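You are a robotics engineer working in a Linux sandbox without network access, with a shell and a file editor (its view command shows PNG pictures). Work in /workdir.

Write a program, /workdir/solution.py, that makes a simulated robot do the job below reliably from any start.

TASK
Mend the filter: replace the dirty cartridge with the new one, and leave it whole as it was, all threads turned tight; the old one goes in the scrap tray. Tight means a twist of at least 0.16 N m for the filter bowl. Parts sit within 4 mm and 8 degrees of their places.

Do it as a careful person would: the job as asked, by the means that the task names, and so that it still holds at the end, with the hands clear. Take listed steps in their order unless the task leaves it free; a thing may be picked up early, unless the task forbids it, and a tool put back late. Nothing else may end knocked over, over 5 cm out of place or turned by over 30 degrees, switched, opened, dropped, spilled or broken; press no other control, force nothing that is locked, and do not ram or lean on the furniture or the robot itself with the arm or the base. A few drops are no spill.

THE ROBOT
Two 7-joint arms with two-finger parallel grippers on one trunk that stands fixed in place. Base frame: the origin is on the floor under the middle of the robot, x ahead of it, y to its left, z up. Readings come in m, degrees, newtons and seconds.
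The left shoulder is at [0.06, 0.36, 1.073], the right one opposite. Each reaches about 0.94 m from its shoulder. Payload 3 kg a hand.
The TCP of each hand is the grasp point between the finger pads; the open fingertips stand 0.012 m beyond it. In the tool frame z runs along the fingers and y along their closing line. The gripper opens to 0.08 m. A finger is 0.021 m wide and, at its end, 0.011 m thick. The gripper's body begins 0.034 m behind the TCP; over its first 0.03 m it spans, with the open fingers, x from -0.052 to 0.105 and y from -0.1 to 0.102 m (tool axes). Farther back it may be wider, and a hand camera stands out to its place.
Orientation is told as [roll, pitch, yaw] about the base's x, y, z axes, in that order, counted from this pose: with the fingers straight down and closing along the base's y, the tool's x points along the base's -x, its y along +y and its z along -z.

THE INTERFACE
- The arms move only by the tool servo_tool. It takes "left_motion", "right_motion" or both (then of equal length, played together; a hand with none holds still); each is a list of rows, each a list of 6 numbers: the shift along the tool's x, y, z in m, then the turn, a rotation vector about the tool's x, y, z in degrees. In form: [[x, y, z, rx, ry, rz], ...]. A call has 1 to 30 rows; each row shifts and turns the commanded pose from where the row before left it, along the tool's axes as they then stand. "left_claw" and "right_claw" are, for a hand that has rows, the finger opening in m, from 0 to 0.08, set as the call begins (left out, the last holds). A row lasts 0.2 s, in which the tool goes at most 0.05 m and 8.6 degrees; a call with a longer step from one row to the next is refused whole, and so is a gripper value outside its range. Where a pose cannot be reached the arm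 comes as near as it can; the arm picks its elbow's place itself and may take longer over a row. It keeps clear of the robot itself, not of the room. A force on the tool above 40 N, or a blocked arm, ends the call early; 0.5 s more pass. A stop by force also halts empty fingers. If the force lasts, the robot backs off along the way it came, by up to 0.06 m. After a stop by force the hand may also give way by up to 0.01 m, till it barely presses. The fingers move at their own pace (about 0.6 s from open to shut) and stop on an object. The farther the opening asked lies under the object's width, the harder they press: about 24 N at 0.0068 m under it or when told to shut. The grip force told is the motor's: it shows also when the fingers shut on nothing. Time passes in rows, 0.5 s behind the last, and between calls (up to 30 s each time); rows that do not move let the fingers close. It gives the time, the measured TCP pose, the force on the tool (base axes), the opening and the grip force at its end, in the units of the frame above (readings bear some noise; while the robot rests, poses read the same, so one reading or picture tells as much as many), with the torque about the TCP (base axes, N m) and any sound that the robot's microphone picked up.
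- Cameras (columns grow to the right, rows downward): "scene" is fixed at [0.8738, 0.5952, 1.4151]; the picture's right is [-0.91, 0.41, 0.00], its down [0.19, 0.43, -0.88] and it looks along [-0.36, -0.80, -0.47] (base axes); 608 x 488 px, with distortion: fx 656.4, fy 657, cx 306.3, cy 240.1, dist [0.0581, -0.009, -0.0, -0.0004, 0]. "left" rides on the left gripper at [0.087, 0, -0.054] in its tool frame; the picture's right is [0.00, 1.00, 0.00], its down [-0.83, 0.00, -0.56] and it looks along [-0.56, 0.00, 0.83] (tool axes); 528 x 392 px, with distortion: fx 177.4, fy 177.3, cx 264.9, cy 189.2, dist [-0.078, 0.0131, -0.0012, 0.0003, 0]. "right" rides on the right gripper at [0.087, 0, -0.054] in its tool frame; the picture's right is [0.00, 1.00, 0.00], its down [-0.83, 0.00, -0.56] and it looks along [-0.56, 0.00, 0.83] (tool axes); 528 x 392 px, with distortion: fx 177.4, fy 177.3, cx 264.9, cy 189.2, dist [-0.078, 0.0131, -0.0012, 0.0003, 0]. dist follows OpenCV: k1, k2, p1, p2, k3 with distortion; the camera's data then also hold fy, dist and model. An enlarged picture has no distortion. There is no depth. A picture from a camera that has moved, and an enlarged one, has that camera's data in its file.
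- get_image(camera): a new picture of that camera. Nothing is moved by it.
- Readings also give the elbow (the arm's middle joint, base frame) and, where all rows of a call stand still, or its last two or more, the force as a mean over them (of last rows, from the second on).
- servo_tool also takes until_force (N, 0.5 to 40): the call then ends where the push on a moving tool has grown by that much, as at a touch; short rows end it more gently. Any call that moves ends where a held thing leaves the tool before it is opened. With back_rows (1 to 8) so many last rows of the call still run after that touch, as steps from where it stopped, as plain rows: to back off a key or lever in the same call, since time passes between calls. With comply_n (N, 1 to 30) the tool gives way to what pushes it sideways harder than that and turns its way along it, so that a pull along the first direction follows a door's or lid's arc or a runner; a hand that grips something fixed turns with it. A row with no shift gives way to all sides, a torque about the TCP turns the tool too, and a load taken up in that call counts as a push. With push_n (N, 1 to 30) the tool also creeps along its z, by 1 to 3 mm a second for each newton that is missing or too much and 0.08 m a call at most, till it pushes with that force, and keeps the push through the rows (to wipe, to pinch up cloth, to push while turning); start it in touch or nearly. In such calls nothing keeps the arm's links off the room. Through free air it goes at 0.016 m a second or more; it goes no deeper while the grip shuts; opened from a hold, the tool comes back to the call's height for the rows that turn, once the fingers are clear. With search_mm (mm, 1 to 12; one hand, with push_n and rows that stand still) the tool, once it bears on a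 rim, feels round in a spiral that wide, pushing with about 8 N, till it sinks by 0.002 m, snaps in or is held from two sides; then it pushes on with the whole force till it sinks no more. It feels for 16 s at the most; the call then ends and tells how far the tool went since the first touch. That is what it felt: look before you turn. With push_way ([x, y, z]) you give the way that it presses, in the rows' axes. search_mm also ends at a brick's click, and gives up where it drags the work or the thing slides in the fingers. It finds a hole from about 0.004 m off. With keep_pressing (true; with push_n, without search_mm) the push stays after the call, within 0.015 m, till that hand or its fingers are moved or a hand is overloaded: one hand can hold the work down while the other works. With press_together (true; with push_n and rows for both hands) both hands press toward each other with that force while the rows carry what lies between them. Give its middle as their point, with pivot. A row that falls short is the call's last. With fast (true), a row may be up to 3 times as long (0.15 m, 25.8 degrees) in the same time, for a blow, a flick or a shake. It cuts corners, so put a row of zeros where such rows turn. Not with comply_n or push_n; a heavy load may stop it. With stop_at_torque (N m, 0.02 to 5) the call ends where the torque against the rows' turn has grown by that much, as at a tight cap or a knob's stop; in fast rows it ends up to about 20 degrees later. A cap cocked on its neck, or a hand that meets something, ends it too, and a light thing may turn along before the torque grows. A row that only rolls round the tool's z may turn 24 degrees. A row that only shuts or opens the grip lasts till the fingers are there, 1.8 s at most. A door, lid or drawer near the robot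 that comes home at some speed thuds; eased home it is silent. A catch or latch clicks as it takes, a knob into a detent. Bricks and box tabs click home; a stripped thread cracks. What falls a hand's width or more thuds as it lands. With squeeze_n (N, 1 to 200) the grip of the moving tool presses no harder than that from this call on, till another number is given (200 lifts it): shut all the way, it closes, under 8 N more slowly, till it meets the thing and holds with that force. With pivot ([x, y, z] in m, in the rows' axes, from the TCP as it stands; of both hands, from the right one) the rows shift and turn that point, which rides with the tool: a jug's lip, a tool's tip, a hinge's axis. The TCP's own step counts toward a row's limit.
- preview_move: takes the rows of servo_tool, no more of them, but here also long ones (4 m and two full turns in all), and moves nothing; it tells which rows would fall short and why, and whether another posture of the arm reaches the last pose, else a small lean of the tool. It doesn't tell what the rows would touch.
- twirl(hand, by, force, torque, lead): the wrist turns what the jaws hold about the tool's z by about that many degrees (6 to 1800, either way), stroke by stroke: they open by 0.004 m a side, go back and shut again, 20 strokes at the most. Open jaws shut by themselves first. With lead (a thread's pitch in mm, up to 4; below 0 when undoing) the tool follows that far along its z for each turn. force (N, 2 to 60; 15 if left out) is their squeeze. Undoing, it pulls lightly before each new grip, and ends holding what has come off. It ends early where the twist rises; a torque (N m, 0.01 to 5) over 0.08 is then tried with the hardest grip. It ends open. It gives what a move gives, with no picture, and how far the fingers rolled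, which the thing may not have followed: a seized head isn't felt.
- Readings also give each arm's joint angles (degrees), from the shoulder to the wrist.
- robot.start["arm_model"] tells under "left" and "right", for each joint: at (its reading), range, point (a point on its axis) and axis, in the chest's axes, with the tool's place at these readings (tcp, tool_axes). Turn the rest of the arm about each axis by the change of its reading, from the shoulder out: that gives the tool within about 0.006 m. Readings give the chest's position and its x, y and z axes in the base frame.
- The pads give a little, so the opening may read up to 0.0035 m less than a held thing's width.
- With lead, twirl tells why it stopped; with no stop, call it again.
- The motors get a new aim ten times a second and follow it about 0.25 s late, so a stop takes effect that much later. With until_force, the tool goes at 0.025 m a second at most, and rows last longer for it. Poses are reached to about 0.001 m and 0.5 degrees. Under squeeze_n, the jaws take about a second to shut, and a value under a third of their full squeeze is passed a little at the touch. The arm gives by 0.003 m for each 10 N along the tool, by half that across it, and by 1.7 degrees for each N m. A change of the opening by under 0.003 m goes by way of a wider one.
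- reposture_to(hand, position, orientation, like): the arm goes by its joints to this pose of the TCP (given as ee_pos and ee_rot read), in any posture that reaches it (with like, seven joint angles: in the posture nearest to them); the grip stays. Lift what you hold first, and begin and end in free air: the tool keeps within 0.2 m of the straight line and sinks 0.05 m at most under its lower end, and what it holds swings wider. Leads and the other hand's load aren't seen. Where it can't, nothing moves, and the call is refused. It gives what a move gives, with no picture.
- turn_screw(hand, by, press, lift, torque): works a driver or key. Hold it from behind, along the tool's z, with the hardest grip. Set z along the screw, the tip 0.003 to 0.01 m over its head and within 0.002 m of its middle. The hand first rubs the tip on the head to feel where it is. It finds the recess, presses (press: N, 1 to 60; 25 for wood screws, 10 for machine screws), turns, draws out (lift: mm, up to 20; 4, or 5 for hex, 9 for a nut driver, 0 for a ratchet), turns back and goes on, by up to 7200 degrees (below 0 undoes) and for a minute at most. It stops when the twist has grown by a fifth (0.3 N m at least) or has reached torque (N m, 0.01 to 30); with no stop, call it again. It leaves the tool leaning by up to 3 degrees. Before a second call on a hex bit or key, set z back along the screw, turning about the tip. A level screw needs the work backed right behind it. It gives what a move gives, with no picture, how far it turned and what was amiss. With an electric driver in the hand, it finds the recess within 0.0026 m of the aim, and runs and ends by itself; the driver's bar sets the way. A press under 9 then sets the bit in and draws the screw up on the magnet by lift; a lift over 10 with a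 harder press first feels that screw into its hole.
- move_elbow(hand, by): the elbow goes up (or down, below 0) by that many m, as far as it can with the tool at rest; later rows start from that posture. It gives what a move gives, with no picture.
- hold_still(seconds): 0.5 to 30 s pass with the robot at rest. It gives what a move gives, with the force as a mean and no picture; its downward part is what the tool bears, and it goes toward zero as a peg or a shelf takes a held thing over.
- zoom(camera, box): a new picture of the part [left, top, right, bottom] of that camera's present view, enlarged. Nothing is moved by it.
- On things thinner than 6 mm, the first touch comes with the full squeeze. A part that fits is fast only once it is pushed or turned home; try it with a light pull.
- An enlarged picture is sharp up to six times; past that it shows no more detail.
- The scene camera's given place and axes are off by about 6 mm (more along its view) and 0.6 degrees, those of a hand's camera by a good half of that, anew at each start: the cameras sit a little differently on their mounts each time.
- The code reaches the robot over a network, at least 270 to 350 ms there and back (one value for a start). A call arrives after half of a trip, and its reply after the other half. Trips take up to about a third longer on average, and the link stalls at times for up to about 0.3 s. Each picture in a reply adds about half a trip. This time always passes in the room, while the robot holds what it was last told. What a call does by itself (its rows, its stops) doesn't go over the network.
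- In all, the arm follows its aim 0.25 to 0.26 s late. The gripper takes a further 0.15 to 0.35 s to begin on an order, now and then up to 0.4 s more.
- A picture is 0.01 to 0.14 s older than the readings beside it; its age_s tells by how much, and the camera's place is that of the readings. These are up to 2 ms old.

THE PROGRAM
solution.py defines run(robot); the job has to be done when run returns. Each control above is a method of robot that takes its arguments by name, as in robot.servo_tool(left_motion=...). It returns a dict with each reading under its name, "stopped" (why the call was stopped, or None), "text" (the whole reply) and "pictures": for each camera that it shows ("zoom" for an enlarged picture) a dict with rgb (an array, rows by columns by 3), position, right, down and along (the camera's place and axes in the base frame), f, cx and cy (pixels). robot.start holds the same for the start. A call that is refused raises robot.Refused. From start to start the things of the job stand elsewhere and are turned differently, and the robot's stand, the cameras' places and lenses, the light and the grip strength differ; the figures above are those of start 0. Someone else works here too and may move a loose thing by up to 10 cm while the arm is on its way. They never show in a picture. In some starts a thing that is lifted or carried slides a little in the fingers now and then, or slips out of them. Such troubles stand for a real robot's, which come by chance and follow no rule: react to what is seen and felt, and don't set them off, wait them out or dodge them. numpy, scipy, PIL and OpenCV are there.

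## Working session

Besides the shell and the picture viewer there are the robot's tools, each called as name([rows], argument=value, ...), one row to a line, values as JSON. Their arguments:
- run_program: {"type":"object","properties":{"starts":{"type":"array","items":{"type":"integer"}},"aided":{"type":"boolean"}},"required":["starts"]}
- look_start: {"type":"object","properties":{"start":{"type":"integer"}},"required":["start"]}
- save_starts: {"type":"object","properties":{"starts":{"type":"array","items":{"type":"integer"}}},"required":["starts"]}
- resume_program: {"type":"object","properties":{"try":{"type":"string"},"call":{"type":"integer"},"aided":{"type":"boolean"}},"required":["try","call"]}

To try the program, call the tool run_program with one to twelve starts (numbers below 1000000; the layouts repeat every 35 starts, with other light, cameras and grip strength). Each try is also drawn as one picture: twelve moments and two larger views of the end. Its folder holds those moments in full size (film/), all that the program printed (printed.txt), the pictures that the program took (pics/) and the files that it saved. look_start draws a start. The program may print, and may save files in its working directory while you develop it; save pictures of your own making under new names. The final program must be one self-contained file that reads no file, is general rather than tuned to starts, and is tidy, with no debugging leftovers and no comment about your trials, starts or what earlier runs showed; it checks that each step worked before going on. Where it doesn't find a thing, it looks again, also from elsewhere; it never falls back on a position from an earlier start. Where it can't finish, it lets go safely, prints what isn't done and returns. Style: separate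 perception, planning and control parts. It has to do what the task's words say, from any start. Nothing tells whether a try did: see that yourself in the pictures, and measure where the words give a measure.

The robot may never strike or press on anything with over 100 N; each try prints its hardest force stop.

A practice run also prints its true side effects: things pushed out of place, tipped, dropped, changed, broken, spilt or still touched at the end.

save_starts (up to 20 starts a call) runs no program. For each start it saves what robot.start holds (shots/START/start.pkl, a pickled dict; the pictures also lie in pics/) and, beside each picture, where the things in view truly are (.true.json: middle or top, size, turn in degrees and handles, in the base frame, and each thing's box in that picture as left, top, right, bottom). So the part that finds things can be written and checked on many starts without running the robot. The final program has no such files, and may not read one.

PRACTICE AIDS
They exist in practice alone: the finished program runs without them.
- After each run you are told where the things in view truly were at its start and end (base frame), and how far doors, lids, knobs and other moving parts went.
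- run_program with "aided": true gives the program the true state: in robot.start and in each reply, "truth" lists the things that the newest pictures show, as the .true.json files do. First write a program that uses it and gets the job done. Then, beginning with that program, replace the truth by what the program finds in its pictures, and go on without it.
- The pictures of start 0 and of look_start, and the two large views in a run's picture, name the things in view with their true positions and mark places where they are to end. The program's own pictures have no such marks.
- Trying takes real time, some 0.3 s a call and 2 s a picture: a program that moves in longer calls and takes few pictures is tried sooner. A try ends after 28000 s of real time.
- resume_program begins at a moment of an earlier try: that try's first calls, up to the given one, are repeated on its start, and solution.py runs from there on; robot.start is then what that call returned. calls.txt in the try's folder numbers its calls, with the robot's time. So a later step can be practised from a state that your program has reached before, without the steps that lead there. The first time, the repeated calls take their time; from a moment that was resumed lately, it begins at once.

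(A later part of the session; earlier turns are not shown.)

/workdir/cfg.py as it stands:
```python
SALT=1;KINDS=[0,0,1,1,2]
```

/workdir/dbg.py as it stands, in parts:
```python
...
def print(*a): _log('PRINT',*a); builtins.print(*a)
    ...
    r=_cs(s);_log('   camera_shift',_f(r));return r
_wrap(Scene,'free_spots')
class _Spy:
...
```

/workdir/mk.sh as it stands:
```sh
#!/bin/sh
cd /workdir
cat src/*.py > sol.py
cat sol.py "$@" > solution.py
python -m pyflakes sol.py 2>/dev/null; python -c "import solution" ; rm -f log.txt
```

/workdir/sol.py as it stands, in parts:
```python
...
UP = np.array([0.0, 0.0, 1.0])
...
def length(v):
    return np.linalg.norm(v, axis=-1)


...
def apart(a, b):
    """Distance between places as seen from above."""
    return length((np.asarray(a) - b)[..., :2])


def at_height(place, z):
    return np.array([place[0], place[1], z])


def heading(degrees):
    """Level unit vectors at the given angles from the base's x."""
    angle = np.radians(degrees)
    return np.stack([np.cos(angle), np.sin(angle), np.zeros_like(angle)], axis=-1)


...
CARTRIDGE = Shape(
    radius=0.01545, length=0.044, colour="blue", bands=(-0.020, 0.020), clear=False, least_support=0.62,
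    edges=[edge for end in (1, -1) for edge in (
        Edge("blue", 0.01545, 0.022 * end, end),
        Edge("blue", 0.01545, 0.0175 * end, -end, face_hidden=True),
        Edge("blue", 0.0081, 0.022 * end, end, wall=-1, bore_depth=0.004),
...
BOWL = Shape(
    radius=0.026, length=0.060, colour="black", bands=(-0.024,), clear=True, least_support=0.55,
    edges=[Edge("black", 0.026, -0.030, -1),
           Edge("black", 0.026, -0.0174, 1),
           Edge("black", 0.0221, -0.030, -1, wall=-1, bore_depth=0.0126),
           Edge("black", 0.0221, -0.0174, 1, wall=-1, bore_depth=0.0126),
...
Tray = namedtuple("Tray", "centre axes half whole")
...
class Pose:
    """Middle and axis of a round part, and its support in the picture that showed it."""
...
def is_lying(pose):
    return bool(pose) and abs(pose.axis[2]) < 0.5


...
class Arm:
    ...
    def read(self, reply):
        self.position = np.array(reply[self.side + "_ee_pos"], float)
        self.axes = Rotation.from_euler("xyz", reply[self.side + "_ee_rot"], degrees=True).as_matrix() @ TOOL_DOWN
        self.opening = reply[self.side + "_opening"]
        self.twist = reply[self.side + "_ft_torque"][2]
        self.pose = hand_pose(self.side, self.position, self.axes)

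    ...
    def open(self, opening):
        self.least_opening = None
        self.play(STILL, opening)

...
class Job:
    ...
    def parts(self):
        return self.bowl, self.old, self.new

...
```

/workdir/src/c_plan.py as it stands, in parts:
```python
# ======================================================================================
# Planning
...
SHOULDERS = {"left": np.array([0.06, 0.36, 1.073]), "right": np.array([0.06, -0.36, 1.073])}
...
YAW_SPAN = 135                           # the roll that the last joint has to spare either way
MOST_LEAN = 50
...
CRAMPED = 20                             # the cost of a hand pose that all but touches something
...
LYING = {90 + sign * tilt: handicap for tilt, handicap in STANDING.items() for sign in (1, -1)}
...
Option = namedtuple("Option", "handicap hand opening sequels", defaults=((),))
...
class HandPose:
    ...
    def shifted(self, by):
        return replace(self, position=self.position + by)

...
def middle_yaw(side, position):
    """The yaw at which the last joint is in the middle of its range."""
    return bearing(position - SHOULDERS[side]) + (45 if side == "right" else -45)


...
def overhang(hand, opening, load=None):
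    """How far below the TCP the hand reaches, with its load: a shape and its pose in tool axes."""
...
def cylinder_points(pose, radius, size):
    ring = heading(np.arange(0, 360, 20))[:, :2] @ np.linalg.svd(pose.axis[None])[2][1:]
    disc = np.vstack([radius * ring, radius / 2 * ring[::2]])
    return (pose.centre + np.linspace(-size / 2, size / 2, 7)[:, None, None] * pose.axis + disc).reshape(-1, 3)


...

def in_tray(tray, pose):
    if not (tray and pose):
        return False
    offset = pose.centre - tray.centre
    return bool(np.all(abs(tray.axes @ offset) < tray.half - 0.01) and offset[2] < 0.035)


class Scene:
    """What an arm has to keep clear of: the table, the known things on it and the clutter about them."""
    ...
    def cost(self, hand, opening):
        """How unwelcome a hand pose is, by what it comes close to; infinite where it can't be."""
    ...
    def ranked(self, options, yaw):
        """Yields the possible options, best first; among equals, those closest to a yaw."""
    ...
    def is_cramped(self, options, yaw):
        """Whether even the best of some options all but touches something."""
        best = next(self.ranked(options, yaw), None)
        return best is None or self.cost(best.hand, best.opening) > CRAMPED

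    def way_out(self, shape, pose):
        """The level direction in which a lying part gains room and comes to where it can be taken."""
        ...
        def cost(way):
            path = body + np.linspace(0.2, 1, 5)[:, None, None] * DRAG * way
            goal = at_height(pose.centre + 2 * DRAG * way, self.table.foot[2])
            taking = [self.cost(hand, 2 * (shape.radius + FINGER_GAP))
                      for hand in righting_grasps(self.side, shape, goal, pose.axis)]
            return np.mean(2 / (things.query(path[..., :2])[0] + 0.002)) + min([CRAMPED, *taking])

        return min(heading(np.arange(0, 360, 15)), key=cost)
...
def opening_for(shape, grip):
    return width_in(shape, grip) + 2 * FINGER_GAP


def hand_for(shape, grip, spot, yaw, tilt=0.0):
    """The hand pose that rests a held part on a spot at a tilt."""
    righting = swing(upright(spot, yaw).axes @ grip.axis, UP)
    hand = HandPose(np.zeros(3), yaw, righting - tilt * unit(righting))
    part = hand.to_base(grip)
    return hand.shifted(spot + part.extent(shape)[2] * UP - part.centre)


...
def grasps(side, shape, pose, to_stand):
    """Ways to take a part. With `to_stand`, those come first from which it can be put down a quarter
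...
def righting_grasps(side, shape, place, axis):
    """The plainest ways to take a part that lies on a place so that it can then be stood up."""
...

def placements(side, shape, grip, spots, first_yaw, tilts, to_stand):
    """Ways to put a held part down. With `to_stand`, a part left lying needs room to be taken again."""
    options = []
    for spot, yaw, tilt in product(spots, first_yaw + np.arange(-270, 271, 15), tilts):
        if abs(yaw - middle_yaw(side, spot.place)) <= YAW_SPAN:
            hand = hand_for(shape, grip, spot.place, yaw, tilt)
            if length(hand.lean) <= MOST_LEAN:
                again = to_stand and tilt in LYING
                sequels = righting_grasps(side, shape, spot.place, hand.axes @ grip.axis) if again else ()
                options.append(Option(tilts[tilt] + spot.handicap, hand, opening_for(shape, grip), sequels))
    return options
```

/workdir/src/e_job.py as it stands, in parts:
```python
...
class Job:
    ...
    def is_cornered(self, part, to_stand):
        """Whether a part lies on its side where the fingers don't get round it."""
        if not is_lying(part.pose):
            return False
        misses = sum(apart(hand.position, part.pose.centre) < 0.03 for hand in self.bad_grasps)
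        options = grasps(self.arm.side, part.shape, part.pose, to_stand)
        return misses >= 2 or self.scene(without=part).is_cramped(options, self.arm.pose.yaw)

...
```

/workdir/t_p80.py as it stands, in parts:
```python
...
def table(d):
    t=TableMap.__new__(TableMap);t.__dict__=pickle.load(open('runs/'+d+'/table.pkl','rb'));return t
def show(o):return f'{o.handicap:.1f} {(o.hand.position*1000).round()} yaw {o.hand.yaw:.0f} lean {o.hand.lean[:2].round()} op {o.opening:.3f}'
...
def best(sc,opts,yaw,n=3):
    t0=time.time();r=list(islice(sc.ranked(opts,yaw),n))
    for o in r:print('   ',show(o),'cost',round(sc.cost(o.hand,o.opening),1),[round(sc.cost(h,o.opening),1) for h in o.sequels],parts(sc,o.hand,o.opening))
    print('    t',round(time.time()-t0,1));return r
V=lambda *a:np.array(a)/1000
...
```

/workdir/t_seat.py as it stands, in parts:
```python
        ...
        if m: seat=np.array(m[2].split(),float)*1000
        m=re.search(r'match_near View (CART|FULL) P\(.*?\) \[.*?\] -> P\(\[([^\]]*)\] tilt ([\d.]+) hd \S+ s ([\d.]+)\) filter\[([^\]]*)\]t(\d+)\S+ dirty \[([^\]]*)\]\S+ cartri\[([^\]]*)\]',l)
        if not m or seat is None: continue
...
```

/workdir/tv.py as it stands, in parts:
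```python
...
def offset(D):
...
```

```bash
cd /workdir; cat > t_way.py <<'EOF'
from t_p80 import *
from multiprocessing import Pool
def mk(run,side,tray,ta,bowl):
    t=table(run);tr=Tray(V(*tray,854),heading(np.array([ta,ta+90.])),np.array([0.059,0.049]),True)
    return Scene(side,t,[(BOWL,Pose(V(*bowl,880),UP)),(CARTRIDGE,Pose(V(*tray,876),UP))],tr,[])
S=[mk('039_start157','right',(505,-130),-138.,(686,17)),mk('041_start169','right',(646,-55),-85.,(724,52)),mk('041_start172','right',(677,-177),-85.,(689,-62))]
for sc,(x,y,h) in zip(S,((617,-50,86.),(830,1,0.),(750,-183,90.))):
    p=Pose(V(x,y,865.5),heading(np.array(h)));g=grasps('right',CARTRIDGE,p,True)
    t0=time.time();print('cramped',sc.is_cramped(g,0),'way',sc.way_out(CARTRIDGE,p).round(2),round(time.time()-t0,1));best(sc,g,0,1)
def one(a):
    k,x,y,h=a;sc=S[k];p=Pose(at_height(sc.table.foot+V(x,y,0),0.8655),heading(np.array(h)))
    d=cKDTree(sc.solids[sc.solids[:,2]>0.86][:,:2]).query(cylinder_points(p,0.014,0.042)[:,:2])[0].min()
    if d<0.004: return None
    c=sc.is_cramped(grasps('right',CARTRIDGE,p,True),0)
    return p.centre,(sc.way_out(CARTRIDGE,p) if c else None)
ims=[]
with Pool(4) as P:
  for k in (0,1):
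    for h in (0.,90.):
        R=P.map(one,[(k,x,y,h) for x in range(-180,121,20) for y in range(-120,121,20)])
        im=np.full((380,380,3),255,np.uint8);f=S[k].table.foot;px=lambda q:(int(190-(q[1]-f[1])*1100),int(160-(q[0]-f[0])*1100))
        for q in S[k].clutter: cv2.circle(im,px(q),1,(200,200,200),-1)
        for q in S[k].solids: cv2.circle(im,px(q),1,(0,0,0),-1)
        for r in filter(None,R):
            if r[1] is None: cv2.circle(im,px(r[0]),2,(0,170,0),-1)
            else: cv2.arrowedLine(im,px(r[0]),px(r[0]+0.016*r[1]),(0,0,255),1,tipLength=0.35)
        cv2.putText(im,f'{k} axis {h}',(4,14),0,0.5,(255,0,0));ims.append(im)
cv2.imwrite('pics/ways.png',np.hstack(ims))
EOF
nproc; time OMP_NUM_THREADS=1 OPENBLAS_NUM_THREADS=1 python t_way.py
```

```text
2
cramped True way [-0.87  0.5   0.  ] 1.5
    4.8 [616. -58. 873.] yaw 86 lean [22. -2.] op 0.049 cost 51.8 [] clear 8 stretch -196/-189 fing 0 body 0 solid 0/19 wristz 202
    t 1.1
cramped True way [0.87 0.5  0.  ] 1.4
    4.8 [822.   1. 873.] yaw 0 lean [ -0. -22.] op 0.049 cost 56.0 [] clear 8 stretch -13/-10 fing 0 body 0 solid 0/27 wristz 186
    t 0.8
cramped True way [ 0.5  -0.87  0.  ] 1.5
    2.4 [ 750. -189.  869.] yaw 90 lean [22.  0.] op 0.049 cost 43.4 [] clear 4 stretch -96/-89 fing 0 body 5 solid 0/7 wristz 207
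    t 0.9
real	5m25.514s
user	9m35.063s
sys	0m13.014s
```

View /workdir/pics/ways.png

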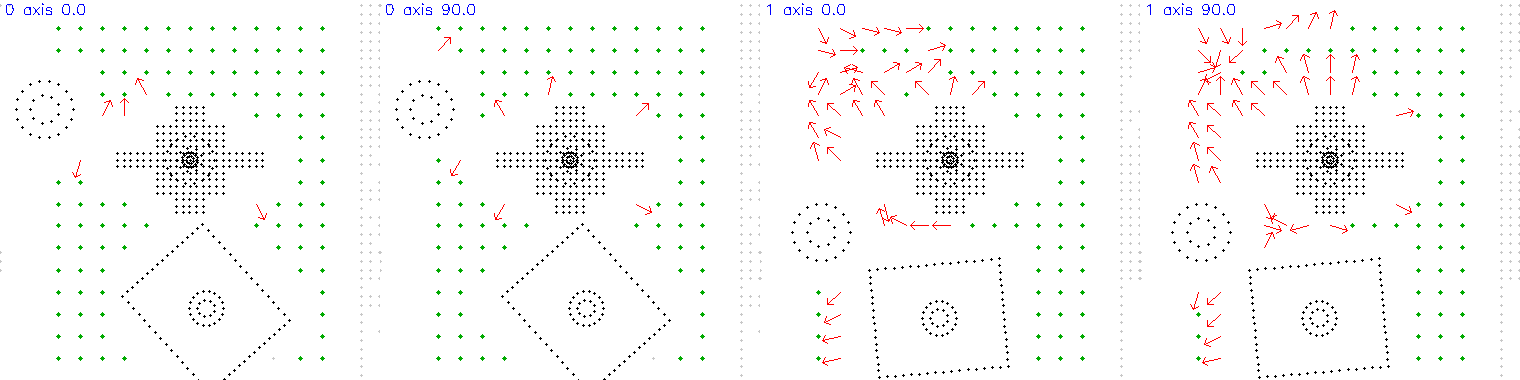

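```bash
cd /workdir; python - <<'EOF'
p='src/c_plan.py'; s=open(p).read()
s=s.replace('''            return np.mean(2 / (things.query(path[..., :2])[0] + 0.002)) + min([CRAMPED, *taking])
''','''            crowding = np.mean(2 / (things.query(path[..., :2])[0] + 0.002))
            return crowding + min([CRAMPED, *taking]) + 300 * max(apart(goal, SHOULDERS[self.side]) - 0.78, 0)
''')
open(p,'w').write(s)
EOF
./mk.sh; cp v/good_034.py solution.py; awk 'length>120' sol.py; sed -n '1,6p' t_way.py > t_way2.py; cat >> t_way2.py <<'EOF'
sc=S[1]
for x,y,h in ((830,1,0.),(830,55,0.),(810,35,0.),(870,15,0.),(890,35,0.),(830,35,90.),(790,35,90.),(870,-65,90.),(890,-45,90.),(650,35,90.),(650,35,0.)):
    p=Pose(V(x,y,865.5),heading(np.array(h)));g=grasps('right',CARTRIDGE,p,True)
    print(x,y,h,'way',sc.way_out(CARTRIDGE,p).round(2),end=' ')
    o=next(sc.ranked(g,0),None)
    print(o and show(o)+f' cost {sc.cost(o.hand,o.opening):.0f} '+parts(sc,o.hand,o.opening))
EOF
python t_way2.py
```

```text
830 1 0.0 way [0.5  0.87 0.  ] 4.8 [822.   1. 873.] yaw 0 lean [ -0. -22.] op 0.049 cost 56 clear 8 stretch -13/-10 fing 0 body 0 solid 0/27 wristz 186
830 55 0.0 way [-0.97 -0.26  0.  ] 2.4 [823.  55. 869.] yaw 180 lean [  0. -32.] op 0.049 cost 52 clear 3 stretch -7/-8 fing 0 body 31 solid 0/17 wristz 158
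810 35 0.0 way [-0.5   0.87  0.  ] 4.8 [801.  35. 872.] yaw 180 lean [  0. -32.] op 0.049 cost 66 clear 7 stretch -36/-37 fing 0 body 30 solid 0/49 wristz 161
870 15 0.0 way [-0.97 -0.26  0.  ] 11.6 [877.  15. 871.] yaw 180 lean [  0. -42.] op 0.049 cost 26 clear 6 stretch 5/-1 fing 0 body 0 solid 2/0 wristz 129
890 35 0.0 way [-0.87 -0.5   0.  ] 7.6 [873.  35. 871.] yaw 180 lean [  0. -42.] op 0.049 cost 52 clear 6 stretch 11/5 fing 0 body 5 solid 0/8 wristz 130
830 35 90.0 way [-0.87  0.5   0.  ] 30.8 [827.  35. 873.] yaw 180 lean [ -0. -22.] op 0.062 cost 53 clear 8 stretch 7/10 fing 0 body 9 solid 0/15 wristz 187
790 35 90.0 way [0. 1. 0.] 7.6 [790.  20. 873.] yaw 90 lean [22.  0.] op 0.049 cost 74 clear 8 stretch -2/4 fing 0 body 0 solid 0/73 wristz 203
870 -65 90.0 way [ 0.26 -0.97  0.  ] 28.4 [869. -65. 869.] yaw 180 lean [ -0. -22.] op 0.062 cost 22 clear 4 stretch 2/5 fing 0 body 0 solid 1/0 wristz 181
890 -45 90.0 way [-0.26 -0.97  0.  ] 30.8 [886. -45. 872.] yaw 180 lean [ -0. -32.] op 0.062 cost 15 clear 7 stretch 4/2 fing 0 body 0 solid 3/0 wristz 157
650 35 90.0 way [-0.71  0.71  0.  ] 26.0 [650.  35. 866.] yaw 0 lean [0. 0.] op 0.062 cost 46 clear 4 stretch -83/-72 fing 0 body 36 solid 0/8 wristz 223
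650 35 0.0 way [-0.5   0.87  0.  ] 2.4 [644.  35. 869.] yaw 0 lean [ -0. -22.] op 0.049 cost 45 clear 4 stretch -146/-142 fing 0 body 56 solid 0/6 wristz 186
```

```bash
cd /workdir; sed -i "/^_wrap(Job,'draw_out',True,True);_wrap(Scene,'way_out')/d" corner.py; sed -i "s/^_wrap(Scene,'free_spots')/_wrap(Scene,'free_spots');_wrap(Job,'draw_out',True,True);_wrap(Scene,'way_out')/" dbg.py; ./mk.sh dbg.py cfg.py corner.py
```

```text
(no output)
```

run_program(starts=[169,172,171,173,174,175], aided=true)

```text
start 169: the program ran to its end; ended at 752 s after 363 calls; force stops 0; side effects: none; picture: runs/042_start169/film.png
truly, at the start (base frame, m): cartridge middle [0.688, -0.151, 0.872], turned 94.0 degrees; filter bowl middle [0.79, -0.065, 0.91], turned -90.0 degrees; dirty cartridge middle [0.79, -0.065, 0.91], turned -90.0 degrees; scrap top [0.646, -0.055, 0.854], turned -85.0 degrees; blue t-shirt middle [0.682, 0.219, 0.876]; scrap tray middle [0.646, -0.055, 0.861], turned -85.0 degrees
truly, at the end (base frame, m): cartridge middle [0.791, -0.065, 0.91], turned -31.0 degrees; filter bowl middle [0.79, -0.065, 0.91], turned -124.0 degrees; dirty cartridge middle [0.642, -0.057, 0.876], turned -30.0 degrees; scrap top [0.646, -0.055, 0.854], turned -85.0 degrees; scrap tray middle [0.646, -0.055, 0.861], turned -85.0 degrees; blue t-shirt middle [0.683, 0.218, 0.874]
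Setback: the hand met something on its way down.
Setback: cornered on purpose.
The filter is mended.

start 172: the program ran to its end; ended at 679 s after 336 calls; force stops 0; side effects: none; picture: runs/042_start172/film.png
truly, at the start (base frame, m): cartridge middle [0.687, 0.002, 0.872], turned 70.0 degrees; filter bowl middle [0.79, -0.115, 0.91], turned -90.0 degrees; dirty cartridge middle [0.79, -0.115, 0.91], turned -90.0 degrees; scrap top [0.677, -0.177, 0.854], turned -85.0 degrees; blue t-shirt middle [0.682, 0.169, 0.876]; cup pallet middle [0.9, 0.345, 0.875], turned -90.0 degrees; scrap tray middle [0.677, -0.177, 0.861], turned -85.0 degrees
truly, at the end (base frame, m): cartridge middle [0.79, -0.116, 0.91], turned 82.0 degrees; filter bowl middle [0.79, -0.115, 0.91], turned -99.0 degrees; dirty cartridge middle [0.675, -0.179, 0.876], turned -75.0 degrees; scrap top [0.677, -0.177, 0.854], turned -85.0 degrees; scrap tray middle [0.677, -0.177, 0.861], turned -85.0 degrees; blue t-shirt middle [0.683, 0.169, 0.875]
Setback: cornered on purpose.
Setback: the hand met something on its way down.
The filter is mended.

start 171: the program ran to its end; ended at 673 s after 310 calls; force stops 0; side effects: none; picture: runs/042_start171/film.png
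truly, at the start (base frame, m): cartridge middle [0.667, -0.034, 0.872], turned 107.0 degrees; filter bowl middle [0.79, -0.115, 0.91], turned -90.0 degrees; dirty cartridge middle [0.79, -0.115, 0.91], turned -90.0 degrees; scrap top [0.653, -0.163, 0.854], turned -90.0 degrees; blue t-shirt middle [0.682, 0.169, 0.876]; scrap tray middle [0.653, -0.163, 0.861], turned -90.0 degrees
truly, at the end (base frame, m): cartridge middle [0.79, -0.114, 0.91], turned 113.0 degrees; filter bowl middle [0.79, -0.115, 0.91], turned -141.0 degrees; dirty cartridge middle [0.652, -0.163, 0.876], turned -135.0 degrees; scrap top [0.653, -0.163, 0.854], turned -90.0 degrees; scrap tray middle [0.653, -0.163, 0.861], turned -90.0 degrees; blue t-shirt middle [0.682, 0.169, 0.876]
Setback: cornered on purpose.
The filter is mended.

start 173: the program ran to its end; ended at 653 s after 283 calls; force stops 0; side effects: none; picture: runs/042_start173/film.png
truly, at the start (base frame, m): cartridge middle [0.768, -0.156, 0.872], turned -144.0 degrees; filter bowl middle [0.79, -0.065, 0.91], turned -90.0 degrees; dirty cartridge middle [0.79, -0.065, 0.91], turned -90.0 degrees; scrap top [0.645, -0.037, 0.854], turned -164.0 degrees; blue t-shirt middle [0.682, 0.219, 0.876]; scrap tray middle [0.645, -0.037, 0.861], turned -164.0 degrees
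truly, at the end (base frame, m): cartridge middle [0.603, -0.03, 0.869], turned 106.0 degrees; filter bowl middle [0.739, 0.061, 0.88], turned -145.0 degrees; dirty cartridge middle [0.606, -0.061, 0.876], turned -104.0 degrees; scrap top [0.593, -0.048, 0.854], turned -170.0 degrees; scrap tray middle [0.593, -0.048, 0.861], turned -170.0 degrees; blue t-shirt middle [0.682, 0.219, 0.876]
Setback: cornered on purpose.
Setback: the hand met something on its way down.
Setback: the hand met something on its way down.
Setback: no pose of the hand fits there.
Setback: no pose of the hand fits there.
Setback: no pose of the hand fits there.
Setback: no pose of the hand fits there.
Stopped: the hand can't get clear.
Not done: new cartridge into the filter; bowl on and tight.

start 174: the program ran to its end; ended at 583 s after 280 calls; force stops 0; side effects: none; picture: runs/042_start174/film.png
truly, at the start (base frame, m): cartridge middle [0.521, 0.083, 0.872], turned 142.0 degrees; filter bowl middle [0.64, -0.065, 0.91], turned -90.0 degrees; dirty cartridge middle [0.64, -0.065, 0.91], turned -90.0 degrees; scrap top [0.496, -0.09, 0.854], turned 178.0 degrees; blue t-shirt middle [0.532, 0.219, 0.876]; scrap tray middle [0.496, -0.09, 0.861], turned 178.0 degrees; cup pallet middle [0.75, 0.395, 0.875], turned -90.0 degrees
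truly, at the end (base frame, m): cartridge middle [0.639, -0.066, 0.91], turned -38.0 degrees; filter bowl middle [0.64, -0.065, 0.91], turned -93.0 degrees; dirty cartridge middle [0.496, -0.089, 0.876], turned -90.0 degrees; scrap top [0.496, -0.09, 0.854], turned 178.0 degrees; scrap tray middle [0.496, -0.09, 0.861], turned 178.0 degrees; blue t-shirt middle [0.532, 0.219, 0.876]
Setback: cornered on purpose.
Setback: the part slipped out of the fingers.
The filter is mended.

start 175: the program ran to its end; ended at 624 s after 293 calls; force stops 0; side effects: none; picture: runs/042_start175/film.png
truly, at the start (base frame, m): cartridge middle [0.57, 0.037, 0.872], turned 19.0 degrees; filter bowl middle [0.74, -0.065, 0.91], turned -90.0 degrees; dirty cartridge middle [0.74, -0.065, 0.91], turned -90.0 degrees; scrap top [0.594, -0.085, 0.854], turned -70.0 degrees; blue t-shirt middle [0.632, 0.219, 0.876]; cup pallet middle [0.85, 0.395, 0.875], turned -90.0 degrees; scrap tray middle [0.594, -0.085, 0.861], turned -70.0 degrees
truly, at the end (base frame, m): cartridge middle [0.741, -0.065, 0.91], turned -59.0 degrees; filter bowl middle [0.74, -0.065, 0.91], turned -81.0 degrees; dirty cartridge middle [0.592, -0.086, 0.876], turned -90.0 degrees; scrap top [0.594, -0.085, 0.854], turned -70.0 degrees; scrap tray middle [0.594, -0.085, 0.861], turned -70.0 degrees; blue t-shirt middle [0.633, 0.219, 0.875]
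Setback: cornered on purpose.
The filter is mended.
```

```bash
cd /workdir; cp v/good_034.py solution.py; sed -n '/DROP/,$p' runs/042_start173/log.txt | grep "DROP\|STAGED\|PRINT\|choose\| feel \|>> [a-z_]*\|TEXT\|way_out\|close_on\|free_spots" | grep -v ">> review\|>> make_safe" | sed 's/filter\[[^]]*\]t[0-9]*y[-0-9]* //; s/  */ /g; s/feel \[.*\] -> /feel /; s/choose \[[^]]*\] -> O/choose/' | cut -c1-160 | head -34; for r in 042_start174 041_start157 041_start168; do echo $r; grep -v "settle\|match_near" runs/$r/log.txt | grep -B4 "slipped" | sed 's/filter\[[^]]*\]t[0-9]*y[-0-9]* //; s/  */ /g; s/feel \[.*\] -> /feel /; s/choose \[[^]]*\] -> O/choose/' | cut -c1-200; done
```

```text
[101 228] DROP kind 2 11.0 O(1.0 H([597.1 -26.1 896.6] yaw 14 lean [ 10.8 -40.1]) 0.049)
[106 247] feel [H([597.1 -26.1 896.6] yaw 14 lean [ 10.8 -40.1])] 4 -> False H([596.6 -25.3 897. ] yaw 14 lean [ 11.1 -40.3]) op 0.0301
[109 250] STAGED dirty [648 -38 876]t0y-88 cartri[607 -24 869]t90y105
[109 250] PRINT Setback: cornered on purpose.
[115 254] >> move_aside new cartridge dirty [648 -38 876]t0y-88 cartri[607 -24 869]t90y105
[115 254] >> draw_out new cartridge dirty [648 -38 876]t0y-88 cartri[607 -24 869]t90y105
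[115 254] way_out CART P([606.9 -23.6 867.9] tilt 89.2 hd 15 s 1.00) -> [0.866 0.5 0. ] 
[116 254] choose(0.0 H([607.4 -25.5 895.5] yaw 121 lean [ 0. -0.]) 0.000) 
[119 274] feel [H([607.9 -25.4 890.5] yaw 121 lean [0.1 0.2])] 3 0.0030 -> True H([607.5 -25.2 895.2] yaw 121 lean [0.1 0.2]) op 0.0
[120 277] feel False H([633.4 -11.2 895.1] yaw 121 lean [0.2 0.1]) op 0.0
[130 283] >> draw_out new cartridge dirty [666 -28 876]t0y-88 cartri[625 -15 869]t90y105
[130 283] way_out CART P([625.2 -15.3 869.3] tilt 88.8 hd 15 s 0.94) -> [0.866 0.5 0. ] 
[131 283] choose(0.0 H([625.7 -17.2 896.9] yaw 121 lean [ 0. -0.]) 0.000) 
[134 325] feel [H([625.5 -17.1 892.4] yaw 121 lean [0.2 0.5])] 3 0.0030 -> True H([625.6 -16.9 895.3] yaw 121 lean [0.1 0.5]) op 0.0
[135 328] feel False H([650.9 -1.7 895.1] yaw 121 lean [0.1 0.5]) op 0.0
[140 334] >> draw_out new cartridge dirty [678 -23 876]t0y-95 cartri[643 -2 869]t90y105
[140 334] way_out CART P([643.1 -2. 869.5] tilt 88.3 hd 15 s 0.98) -> [0.9659 0.2588 0. ] 
[141 334] choose(0.0 H([643.1 -2. 897.1] yaw 92 lean [ 0. -0.]) 0.000) 
[145 348] feel [H([642.9 -2.3 892.1] yaw 92 lean [ 0. -0.3])] 3 0.0030 -> True H([642.4 -2.9 895. ] yaw 92 lean [ 0. -0.2]) op 0.0
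[146 351] feel False H([670.1 5.7 895.2] yaw 92 lean [ 0. -0.1]) op 0.0
[151 356] >> draw_out new cartridge dirty [681 -22 876]t0y-101 cartri[663 5 869]t90y105
[151 356] way_out CART P([663.3 5.4 868.5] tilt 88.9 hd 15 s 0.94) -> [ 0.9659 -0.2588 0. ] 
[152 356] choose(0.0 H([662.3 9. 896.1] yaw 31 lean [ 0. -0.]) 0.000) 
[157 370] feel [H([662.6 9. 891.5] yaw 32 lean [ 0.2 -0.3])] 3 0.0030 -> True H([662.1 9.9 895.2] yaw 32 lean [ 0.1 -0.2]) op 0.0001
[158 374] feel False H([691.1 2.3 895.1] yaw 32 lean [ 0.2 -0.1]) op 0.0001
[164 377] choose(24.8 H([679.1 -2. 875.7] yaw 15 lean [14.5 4. ]) 0.049) 
[168 393] feel True H([681. -10.5 918.8] yaw 15 lean [14.5 4. ]) op 0.049
[168 393] PRINT Setback: the hand met something on its way down.
[179 398] >> move_aside new cartridge dirty [687 -30 876]t0y-105 cartri[683 1 869]t90y105
[179 398] >> draw_out new cartridge dirty [687 -30 876]t0y-105 cartri[683 1 869]t90y105
[179 398] way_out CART P([683.4 1.8 868.3] tilt 89.0 hd 15 s 1.00) -> [-1. 0. 0.] 
[180 398] choose(0.0 H([683.8 -0. 895.7] yaw 105 lean [ 0. -0.]) 0.000) 
[184 426] feel [H([ 6.842e+02 -2.000e-01 8.904e+02] yaw 105 lean [-0.2 0.3])] 3 0.0030 -> True H([ 6.833e+02 -5.000e-01 8.953e+02] yaw 105 lean [-0.2 0.3]) op 0
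[185 429] feel False H([ 6.537e+02 -5.000e-01 8.951e+02] yaw 105 lean [-0.1 0.2]) op 0.0
042_start174
[137 303] >> put_aside dirty [496 -89 876]t0y-90 cartri[ 599 -111 948]t91y87
[137 303] free_spots [ 0.5864 -0.1103 0.956 ] -> [..20] 
[138 303] choose(39.8 H([756. -61.2 873.9] yaw -17 lean [-1.6 -5.3]) 0.049) 
[141 312] TEXT servo_tool ['stopped in row 2 (right hand): the held thing left the tool; the commanded pose is now the measured one']
[141 312] PRINT Setback: the part slipped out of the fingers.
041_start157
[150 315] >> put_aside dirty [ 503 -130 876]t0y-90 cartri[ 621 -178 948]t90y-1
[150 315] free_spots [ 0.6204 -0.1924 0.9539] -> [..20] 
[151 315] choose(11.5 H([ 766.9 -118.2 892. ] yaw 133 lean [-33.3 -32. ]) 0.049) 
[156 329] TEXT servo_tool ['stopped in row 12 (right hand): the held thing left the tool; the commanded pose is now the measured one']
[156 329] PRINT Setback: the part slipped out of the fingers.
041_start168
[157 330] feel [H([736.1 205.9 885.9] yaw -0 lean [0.2 0.2])] 6 0.0020 -> False H([736.8 205.7 885.4] yaw -0 lean [0.2 0.2]) op 0.0286
[157 330] pull_free -> True H([736.8 205.7 885.4] yaw -0 lean [0.2 0.2]) op 0.0286
[161 332] choose(0.0 H([688.7 84.9 915.7] yaw -0 lean [ 0.1 -0.7]) 0.049) 
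[162 337] TEXT servo_tool ['heard: thud', 'stopped in row 7 (left hand): the held thing left the tool; the commanded pose is now the measured one']
[162 337] PRINT Setback: the part slipped out of the fingers.
```

```bash
cd /workdir; grep -v "settle\|find_tray" runs/042_start173/log.txt | grep -B14 -m1 "no pose of" | sed 's/filter\[[^]]*\]t[0-9]*y[-0-9]* //; s/  */ /g; s/feel \[.*\] -> /feel /; s/choose \[[^]]*\] -> O/choose/; s/match_near View//' | cut -c1-210; grep -A12 -m1 "no pose of" runs/042_start173/log.txt | grep TEXT | head -3 | cut -c1-330
```

```text
[248 553] choose(0.0 H([617.3 -22.8 894.6] yaw -44 lean [ 0. -0.]) 0.000) 
[254 569] feel [H([616.9 -22.3 889.5] yaw -44 lean [-0.1 -0.1])] 3 0.0030 -> True H([617.2 -22.4 895.3] yaw -44 lean [-0.1 -0.1]) op 0.0
[255 572] feel False H([587.7 -30.7 895.3] yaw -43 lean [-0.1 -0.1]) op 0.0
[255 572] >> review [new cartridge] dirty [610 -58 876]t0y-104 cartri[601 -28 869]t90y107
[260 576]  CART P([617.2 -22.6 867.5] tilt 87.4 hd 16 s 1.00) [0.014 0.014 0.014] -> P([601.7 -28.5 867.3] tilt 87.2 hd 17 s 1.00) dirty [610 -58 876]t0y-104 cartri[601 -28 869]t90y107 
[261 576] choose(26.0 H([601.7 -28.5 867.3] yaw 107 lean [0. 0.]) 0.062) 
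[263 590]  CART P([601.7 -28.5 867.3] tilt 87.2 hd 17 s 1.00) [0.016 0.016 0.016] -> P([601.2 -29. 867.6] tilt 89.5 hd 16 s 1.00) dirty [610 -58 876]t0y-104 cartri[601 -28 869]t90y107 
[265 597] feel False H([602. -29. 868.] yaw 106 lean [0.2 0.2]) op 0.0618
[266 597]  CART P([601.2 -29. 867.6] tilt 89.5 hd 16 s 1.00) [0.008 0.008 0.008] -> P([601.8 -31.4 870.6] tilt 88.9 hd -165 s 0.84) dirty [610 -58 876]t0y-104 cartri[601 -28 869]t90y107 
[270 606] close_on 0.0440 -> None H([602.4 -31.7 867.9] yaw 107 lean [ 0. -0.1]) op 0.044
[271 607] feel [H([602.4 -31.7 875.9] yaw 107 lean [ 0. -0.1])] 6 0.0020 -> False H([602.1 -31.8 874.8] yaw 107 lean [-0. 0.1]) op 0.044
[271 607] pull_free -> True H([602.1 -31.8 874.8] yaw 107 lean [-0. 0.1]) op 0.044
[273 610] >> put_aside dirty [603 -62 876]t0y-104 cartri[602 -30 944]t90y105
[273 610] free_spots [ 0.6022 -0.0315 0.9434] -> [..20] 
[273 610] PRINT Setback: no pose of the hand fits there.
```

```bash
cd /workdir; python - <<'EOF'
p='src/c_plan.py'; s=open(p).read()
s=s.replace('''def in_tray(tray, pose):''','''def in_tray(tray, pose, margin=0.01):''').replace("< tray.half - 0.01) and offset[2]","< tray.half - margin) and offset[2]")
a=s.index("def placements("); b=s.index("# ======",a) if "# ======" in s[a:] else len(s)
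s=s[:a]+'''def placements(side, shape, grip, spots, first_yaw, tilts, to_stand):
    """Ways to put a held part down, or nearly so where the fingertips would touch down first.
    With `to_stand`, a part left lying needs room to be taken again."""
    options, opening = [], opening_for(shape, grip)
    for spot, yaw, tilt in product(spots, first_yaw + np.arange(-270, 271, 15), tilts):
        if abs(yaw - middle_yaw(side, spot.place)) <= YAW_SPAN:
            hand = hand_for(shape, grip, spot.place, yaw, tilt)
            short = max(spot.place[2] + overhang(hand, opening) + 0.0025 - hand.position[2], 0)
            if length(hand.lean) <= MOST_LEAN and short < 0.007:
                again = to_stand and tilt in LYING
                sequels = righting_grasps(side, shape, spot.place, hand.axes @ grip.axis) if again else ()
                handicap = tilts[tilt] + spot.handicap + 6000 * short
                options.append(Option(handicap, hand.shifted(short * UP), opening, sequels))
    return options


'''+s[b:]
open(p,'w').write(s)
p='src/e_job.py'; s=open(p).read()
s=s.replace('''        """Whether a part lies on its side where the fingers don't get round it."""
        if not is_lying(part.pose):
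''','''        """Whether a part lies on the table where the fingers don't get round it."""
        if not is_lying(part.pose) or in_tray(self.tray, part.pose, margin=0):
''')
open(p,'w').write(s)
EOF
echo 'SALT=1;KINDS=[2]' > cfg.py; ./mk.sh dbg.py cfg.py corner.py; awk 'length>120' sol.py; tail -n 5 src/c_plan.py; head -3 src/d_ctl.py
```

```text
                handicap = tilts[tilt] + spot.handicap + 6000 * short
                options.append(Option(handicap, hand.shifted(short * UP), opening, sequels))
    return options


# ======================================================================================
# Control
# ======================================================================================
```

run_program(starts=[173,176,177,178], aided=true)

```text
start 173: the program crashed; ended at 231 s after 104 calls; force stops 0; side effects: vf clean is still touched; picture: runs/043_start173/film.png
truly, at the start (base frame, m): cartridge middle [0.768, -0.156, 0.872], turned -144.0 degrees; filter bowl middle [0.79, -0.065, 0.91], turned -90.0 degrees; dirty cartridge middle [0.79, -0.065, 0.91], turned -90.0 degrees; scrap top [0.645, -0.037, 0.854], turned -164.0 degrees; blue t-shirt middle [0.682, 0.219, 0.876]; scrap tray middle [0.645, -0.037, 0.861], turned -164.0 degrees
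truly, at the end (base frame, m): cartridge middle [0.767, -0.156, 0.95], turned -144.0 degrees; filter bowl middle [0.717, 0.064, 0.88], turned -65.0 degrees; dirty cartridge middle [0.644, -0.037, 0.876], turned -63.0 degrees; scrap top [0.645, -0.037, 0.854], turned -164.0 degrees; scrap tray middle [0.645, -0.037, 0.861], turned -164.0 degrees; blue t-shirt middle [0.682, 0.219, 0.876]
Traceback (most recent call last):
  File "solution.py", line 1628, in run
    try: _run(_Spy(robot))
         ~~~~^^^^^^^^^^^^^
  File "solution.py", line 1544, in run
    job.work()
    ~~~~~~~~^^
  File "solution.py", line 1506, in work
    step()
    ~~~~^^
  File "solution.py", line 1670, in _seat_new
    _log('DROP kind',kind,round(c,1),_f(o))
                                ^
UnboundLocalError: cannot access local variable 'c' where it is not associated with a value

start 176: the program crashed; ended at 228 s after 106 calls; force stops 0; side effects: vf clean is still touched; picture: runs/043_start176/film.png
truly, at the start (base frame, m): cartridge middle [0.434, 0.1, 0.872], turned -12.0 degrees; filter bowl middle [0.64, -0.015, 0.91], turned -90.0 degrees; dirty cartridge middle [0.64, -0.015, 0.91], turned -90.0 degrees; scrap top [0.493, -0.054, 0.854], turned -20.0 degrees; blue t-shirt middle [0.532, 0.269, 0.876]; scrap tray middle [0.493, -0.054, 0.861], turned -20.0 degrees; cup pallet middle [0.75, 0.445, 0.875], turned -90.0 degrees
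truly, at the end (base frame, m): cartridge middle [0.434, 0.1, 0.953], turned -13.0 degrees; filter bowl middle [0.558, 0.08, 0.88], turned -146.0 degrees; dirty cartridge middle [0.49, -0.056, 0.876], turned -60.0 degrees; scrap top [0.493, -0.055, 0.854], turned -20.0 degrees; scrap tray middle [0.493, -0.055, 0.861], turned -20.0 degrees; blue t-shirt middle [0.533, 0.269, 0.875]
Traceback (most recent call last):
  File "solution.py", line 1628, in run
    try: _run(_Spy(robot))
         ~~~~^^^^^^^^^^^^^
  File "solution.py", line 1544, in run
    job.work()
    ~~~~~~~~^^
  File "solution.py", line 1506, in work
    step()
    ~~~~^^
  File "solution.py", line 1670, in _seat_new
    _log('DROP kind',kind,round(c,1),_f(o))
                                ^
UnboundLocalError: cannot access local variable 'c' where it is not associated with a value

start 177: the program ran to its end; ended at 699 s after 333 calls; force stops 0; side effects: none; picture: runs/043_start177/film.png
truly, at the start (base frame, m): cartridge middle [0.661, -0.012, 0.872], turned 18.0 degrees; filter bowl middle [0.74, -0.115, 0.91], turned -90.0 degrees; dirty cartridge middle [0.74, -0.115, 0.91], turned -90.0 degrees; scrap top [0.596, -0.128, 0.854], turned -88.0 degrees; blue t-shirt middle [0.632, 0.169, 0.876]; scrap tray middle [0.596, -0.128, 0.861], turned -88.0 degrees; cup pallet middle [0.85, 0.345, 0.875], turned -90.0 degrees
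truly, at the end (base frame, m): cartridge middle [0.617, -0.154, 0.869], turned -2.0 degrees; filter bowl middle [0.728, 0.009, 0.88], turned -85.0 degrees; dirty cartridge middle [0.588, -0.116, 0.876], turned -96.0 degrees; scrap top [0.586, -0.119, 0.854], turned -92.0 degrees; scrap tray middle [0.586, -0.119, 0.861], turned -92.0 degrees; blue t-shirt middle [0.633, 0.169, 0.876]
Setback: cornered on purpose.
Setback: the fingers didn't close on the part alone.
Setback: the fingers didn't close on the part alone.
Setback: the fingers didn't close on the part alone.
Setback: the fingers didn't close on the part alone.
Setback: the fingers didn't close on the part alone.
Setback: the fingers didn't close on the part alone.
Setback: the fingers didn't close on the part alone.
Setback: the fingers didn't close on the part alone.
Setback: the hand met something on its way down.
Setback: the fingers didn't close on the part alone.
Setback: the hand met something on its way down.
Setback: the fingers didn't close on the part alone.
Stopped: the job isn't getting anywhere.
Not done: new cartridge into the filter; bowl on and tight.

start 178: the program crashed; ended at 221 s after 102 calls; force stops 0; side effects: vf clean is still touched; picture: runs/043_start178/film.png
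truly, at the start (base frame, m): cartridge middle [0.602, -0.036, 0.872], turned -176.0 degrees; filter bowl middle [0.64, 0.035, 0.91], turned -90.0 degrees; dirty cartridge middle [0.64, 0.035, 0.91], turned -90.0 degrees; scrap top [0.475, 0.009, 0.854], turned -97.0 degrees; blue t-shirt middle [0.532, 0.319, 0.876]; cup pallet middle [0.75, 0.495, 0.875], turned -90.0 degrees; scrap tray middle [0.475, 0.009, 0.861], turned -97.0 degrees
truly, at the end (base frame, m): cartridge middle [0.601, -0.036, 0.951], turned -176.0 degrees; filter bowl middle [0.722, 0.131, 0.88], turned -71.0 degrees; dirty cartridge middle [0.474, 0.011, 0.876], turned -75.0 degrees; scrap top [0.475, 0.009, 0.854], turned -97.0 degrees; scrap tray middle [0.475, 0.009, 0.861], turned -97.0 degrees; blue t-shirt middle [0.532, 0.319, 0.876]
Traceback (most recent call last):
  File "solution.py", line 1628, in run
    try: _run(_Spy(robot))
         ~~~~^^^^^^^^^^^^^
  File "solution.py", line 1544, in run
    job.work()
    ~~~~~~~~^^
  File "solution.py", line 1506, in work
    step()
    ~~~~^^
  File "solution.py", line 1670, in _seat_new
    _log('DROP kind',kind,round(c,1),_f(o))
                                ^
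UnboundLocalError: cannot access local variable 'c' where it is not associated with a value
```

```bash
cd /workdir; ls; wc -l src/*.py; cat mk.sh; cat corner.py
```

```text
cfg.py
cfg_flaky.py
cl.sh
corner.py
data.py
dbg.py
dims.py
drop.py
e1.py
e2.py
e3.py
e4.py
e5.py
e6.py
e7.py
e8.py
e9.py
endm.py
fb.py
fd.py
flaky.py
fr.py
fs.py
fv.py
fv2.py
lg.sh
lib0.py
mk.sh
mont.py
pics
runs
see.py
shots
sol.py
solution.py
src
start0
summ.py
t_100.py
t_1010.py
t_creep.py
t_fing.py
t_full.py
t_hand.py
t_inv.py
t_p19.py
t_p80.py
t_p80b.py
t_p80c.py
t_pl.py
t_plan.py
t_seat.py
t_tray.py
t_way.py
t_way2.py
top.py
tv.py
v
   83 src/a_head.py
  420 src/b_see.py
  373 src/c_plan.py
  105 src/d_ctl.py
  572 src/e_job.py
 1553 total
#!/bin/sh
cd /workdir
cat src/*.py > sol.py
cat sol.py "$@" > solution.py
python -m pyflakes sol.py 2>/dev/null; python -c "import solution" ; rm -f log.txt

# ---------------- practice harness: lay the new cartridge into a corner of the filter
_sn=Job.seat_new
def _push(s,way,half,far):
    s.review([s.new]);p=s.new.pose
    start=at_height(p.centre-way*(half+0.018),s.foot[2]+0.012+0.010)
    opts=[Option(0,leant_to_reach(s.arm.side,start,y),0.0) for y in bearing(way)+np.arange(-360,361,90)]
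    opts=[replace_opt(o,way,far) for o in opts if is_usable(s.arm.side,o.hand)]
    h=s.choose(opts).hand
    s.travel(h,0.0)
    if not s.arm.feel([h],5): s.arm.feel([h.shifted(way*far)],4,0.002);s.arm.move(s.arm.pose.shifted(-0.004*way))
    s.rise()
def replace_opt(o,way,far): return o._replace(sequels=(o.hand.shifted(way*far*0.6),))
def _seat_new(s):
    global GRASP_LEANS
    if getattr(s,'_staged',0): return _sn(s)
    st=s.robot.start;rng=np.random.default_rng([int(abs(st['left_ee_pos'][0])*1e4),int(abs(st['right_ee_pos'][1])*1e4),SALT])
    keep=GRASP_LEANS;GRASP_LEANS=(42,-42)
    try: s.pick(s.new)
    finally: GRASP_LEANS=keep
    s._staged=1
    kind=int(rng.choice(KINDS));hb=heading(np.array(s.table.hose_bearing()));sc=s.scene();cands=[]
    for sa,sb in product((1,-1),(1,-1)):
        a=hb*sa;b=np.cross(UP,hb)*sb
        if kind==0: place,axis,pushes=s.foot+0.066*a+0.040*b,a,[(-b,0.0155),(-a,0.022)]
        elif kind==1: place,axis,pushes=s.foot+0.062*a+0.042*b,b,[(-a,0.0155),(-b,0.022)]
        else:
            t=s.tray;place=t.centre+sa*(t.half[0]-0.028)*t.axes[0]+sb*(t.half[1]-0.024)*t.axes[1];axis=t.axes[0];pushes=[]
        for lift in (0.004,0.010,0.016,0.024,0.032):
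            for o in placements(s.arm.side,CARTRIDGE,s.grip,[Spot(place+lift*UP)],s.arm.pose.yaw,{90:0,84:1,78:2},False):
                if abs(unit((o.hand.axes@s.grip.axis)*[1,1,0])@axis)>0.985:
                    c=sc.cost(o.hand,0.045)+o.handicap+300*lift+rng.uniform(0,3)+(20 if kind<2 and apart(place,s.bowl.pose.centre)<0.06 else 0)
                    if np.isfinite(c): cands.append((c,len(cands),o,pushes))
    for c,_,o,pushes in sorted(cands)[:20]:
        h=s.clear_height(s.arm.pose,o.hand)
        if s.arm.can_follow([s.arm.pose.at(h),o.hand.at(h),o.hand]): break
    _log('DROP kind',kind,round(c,1),_f(o))
    s.travel(o.hand);s.arm.feel([o.hand],4)
    s.new.pose=s.arm.pose.to_base(s.grip);s.held=None;s.arm.open(0.045);s.rise()
    for way,half in pushes[:int(rng.choice([1,2,2]))]: _push(s,way,half,0.05)
    _log('STAGED',_tr())
    raise Setback('cornered on purpose')
Job.seat_new=_seat_new
```

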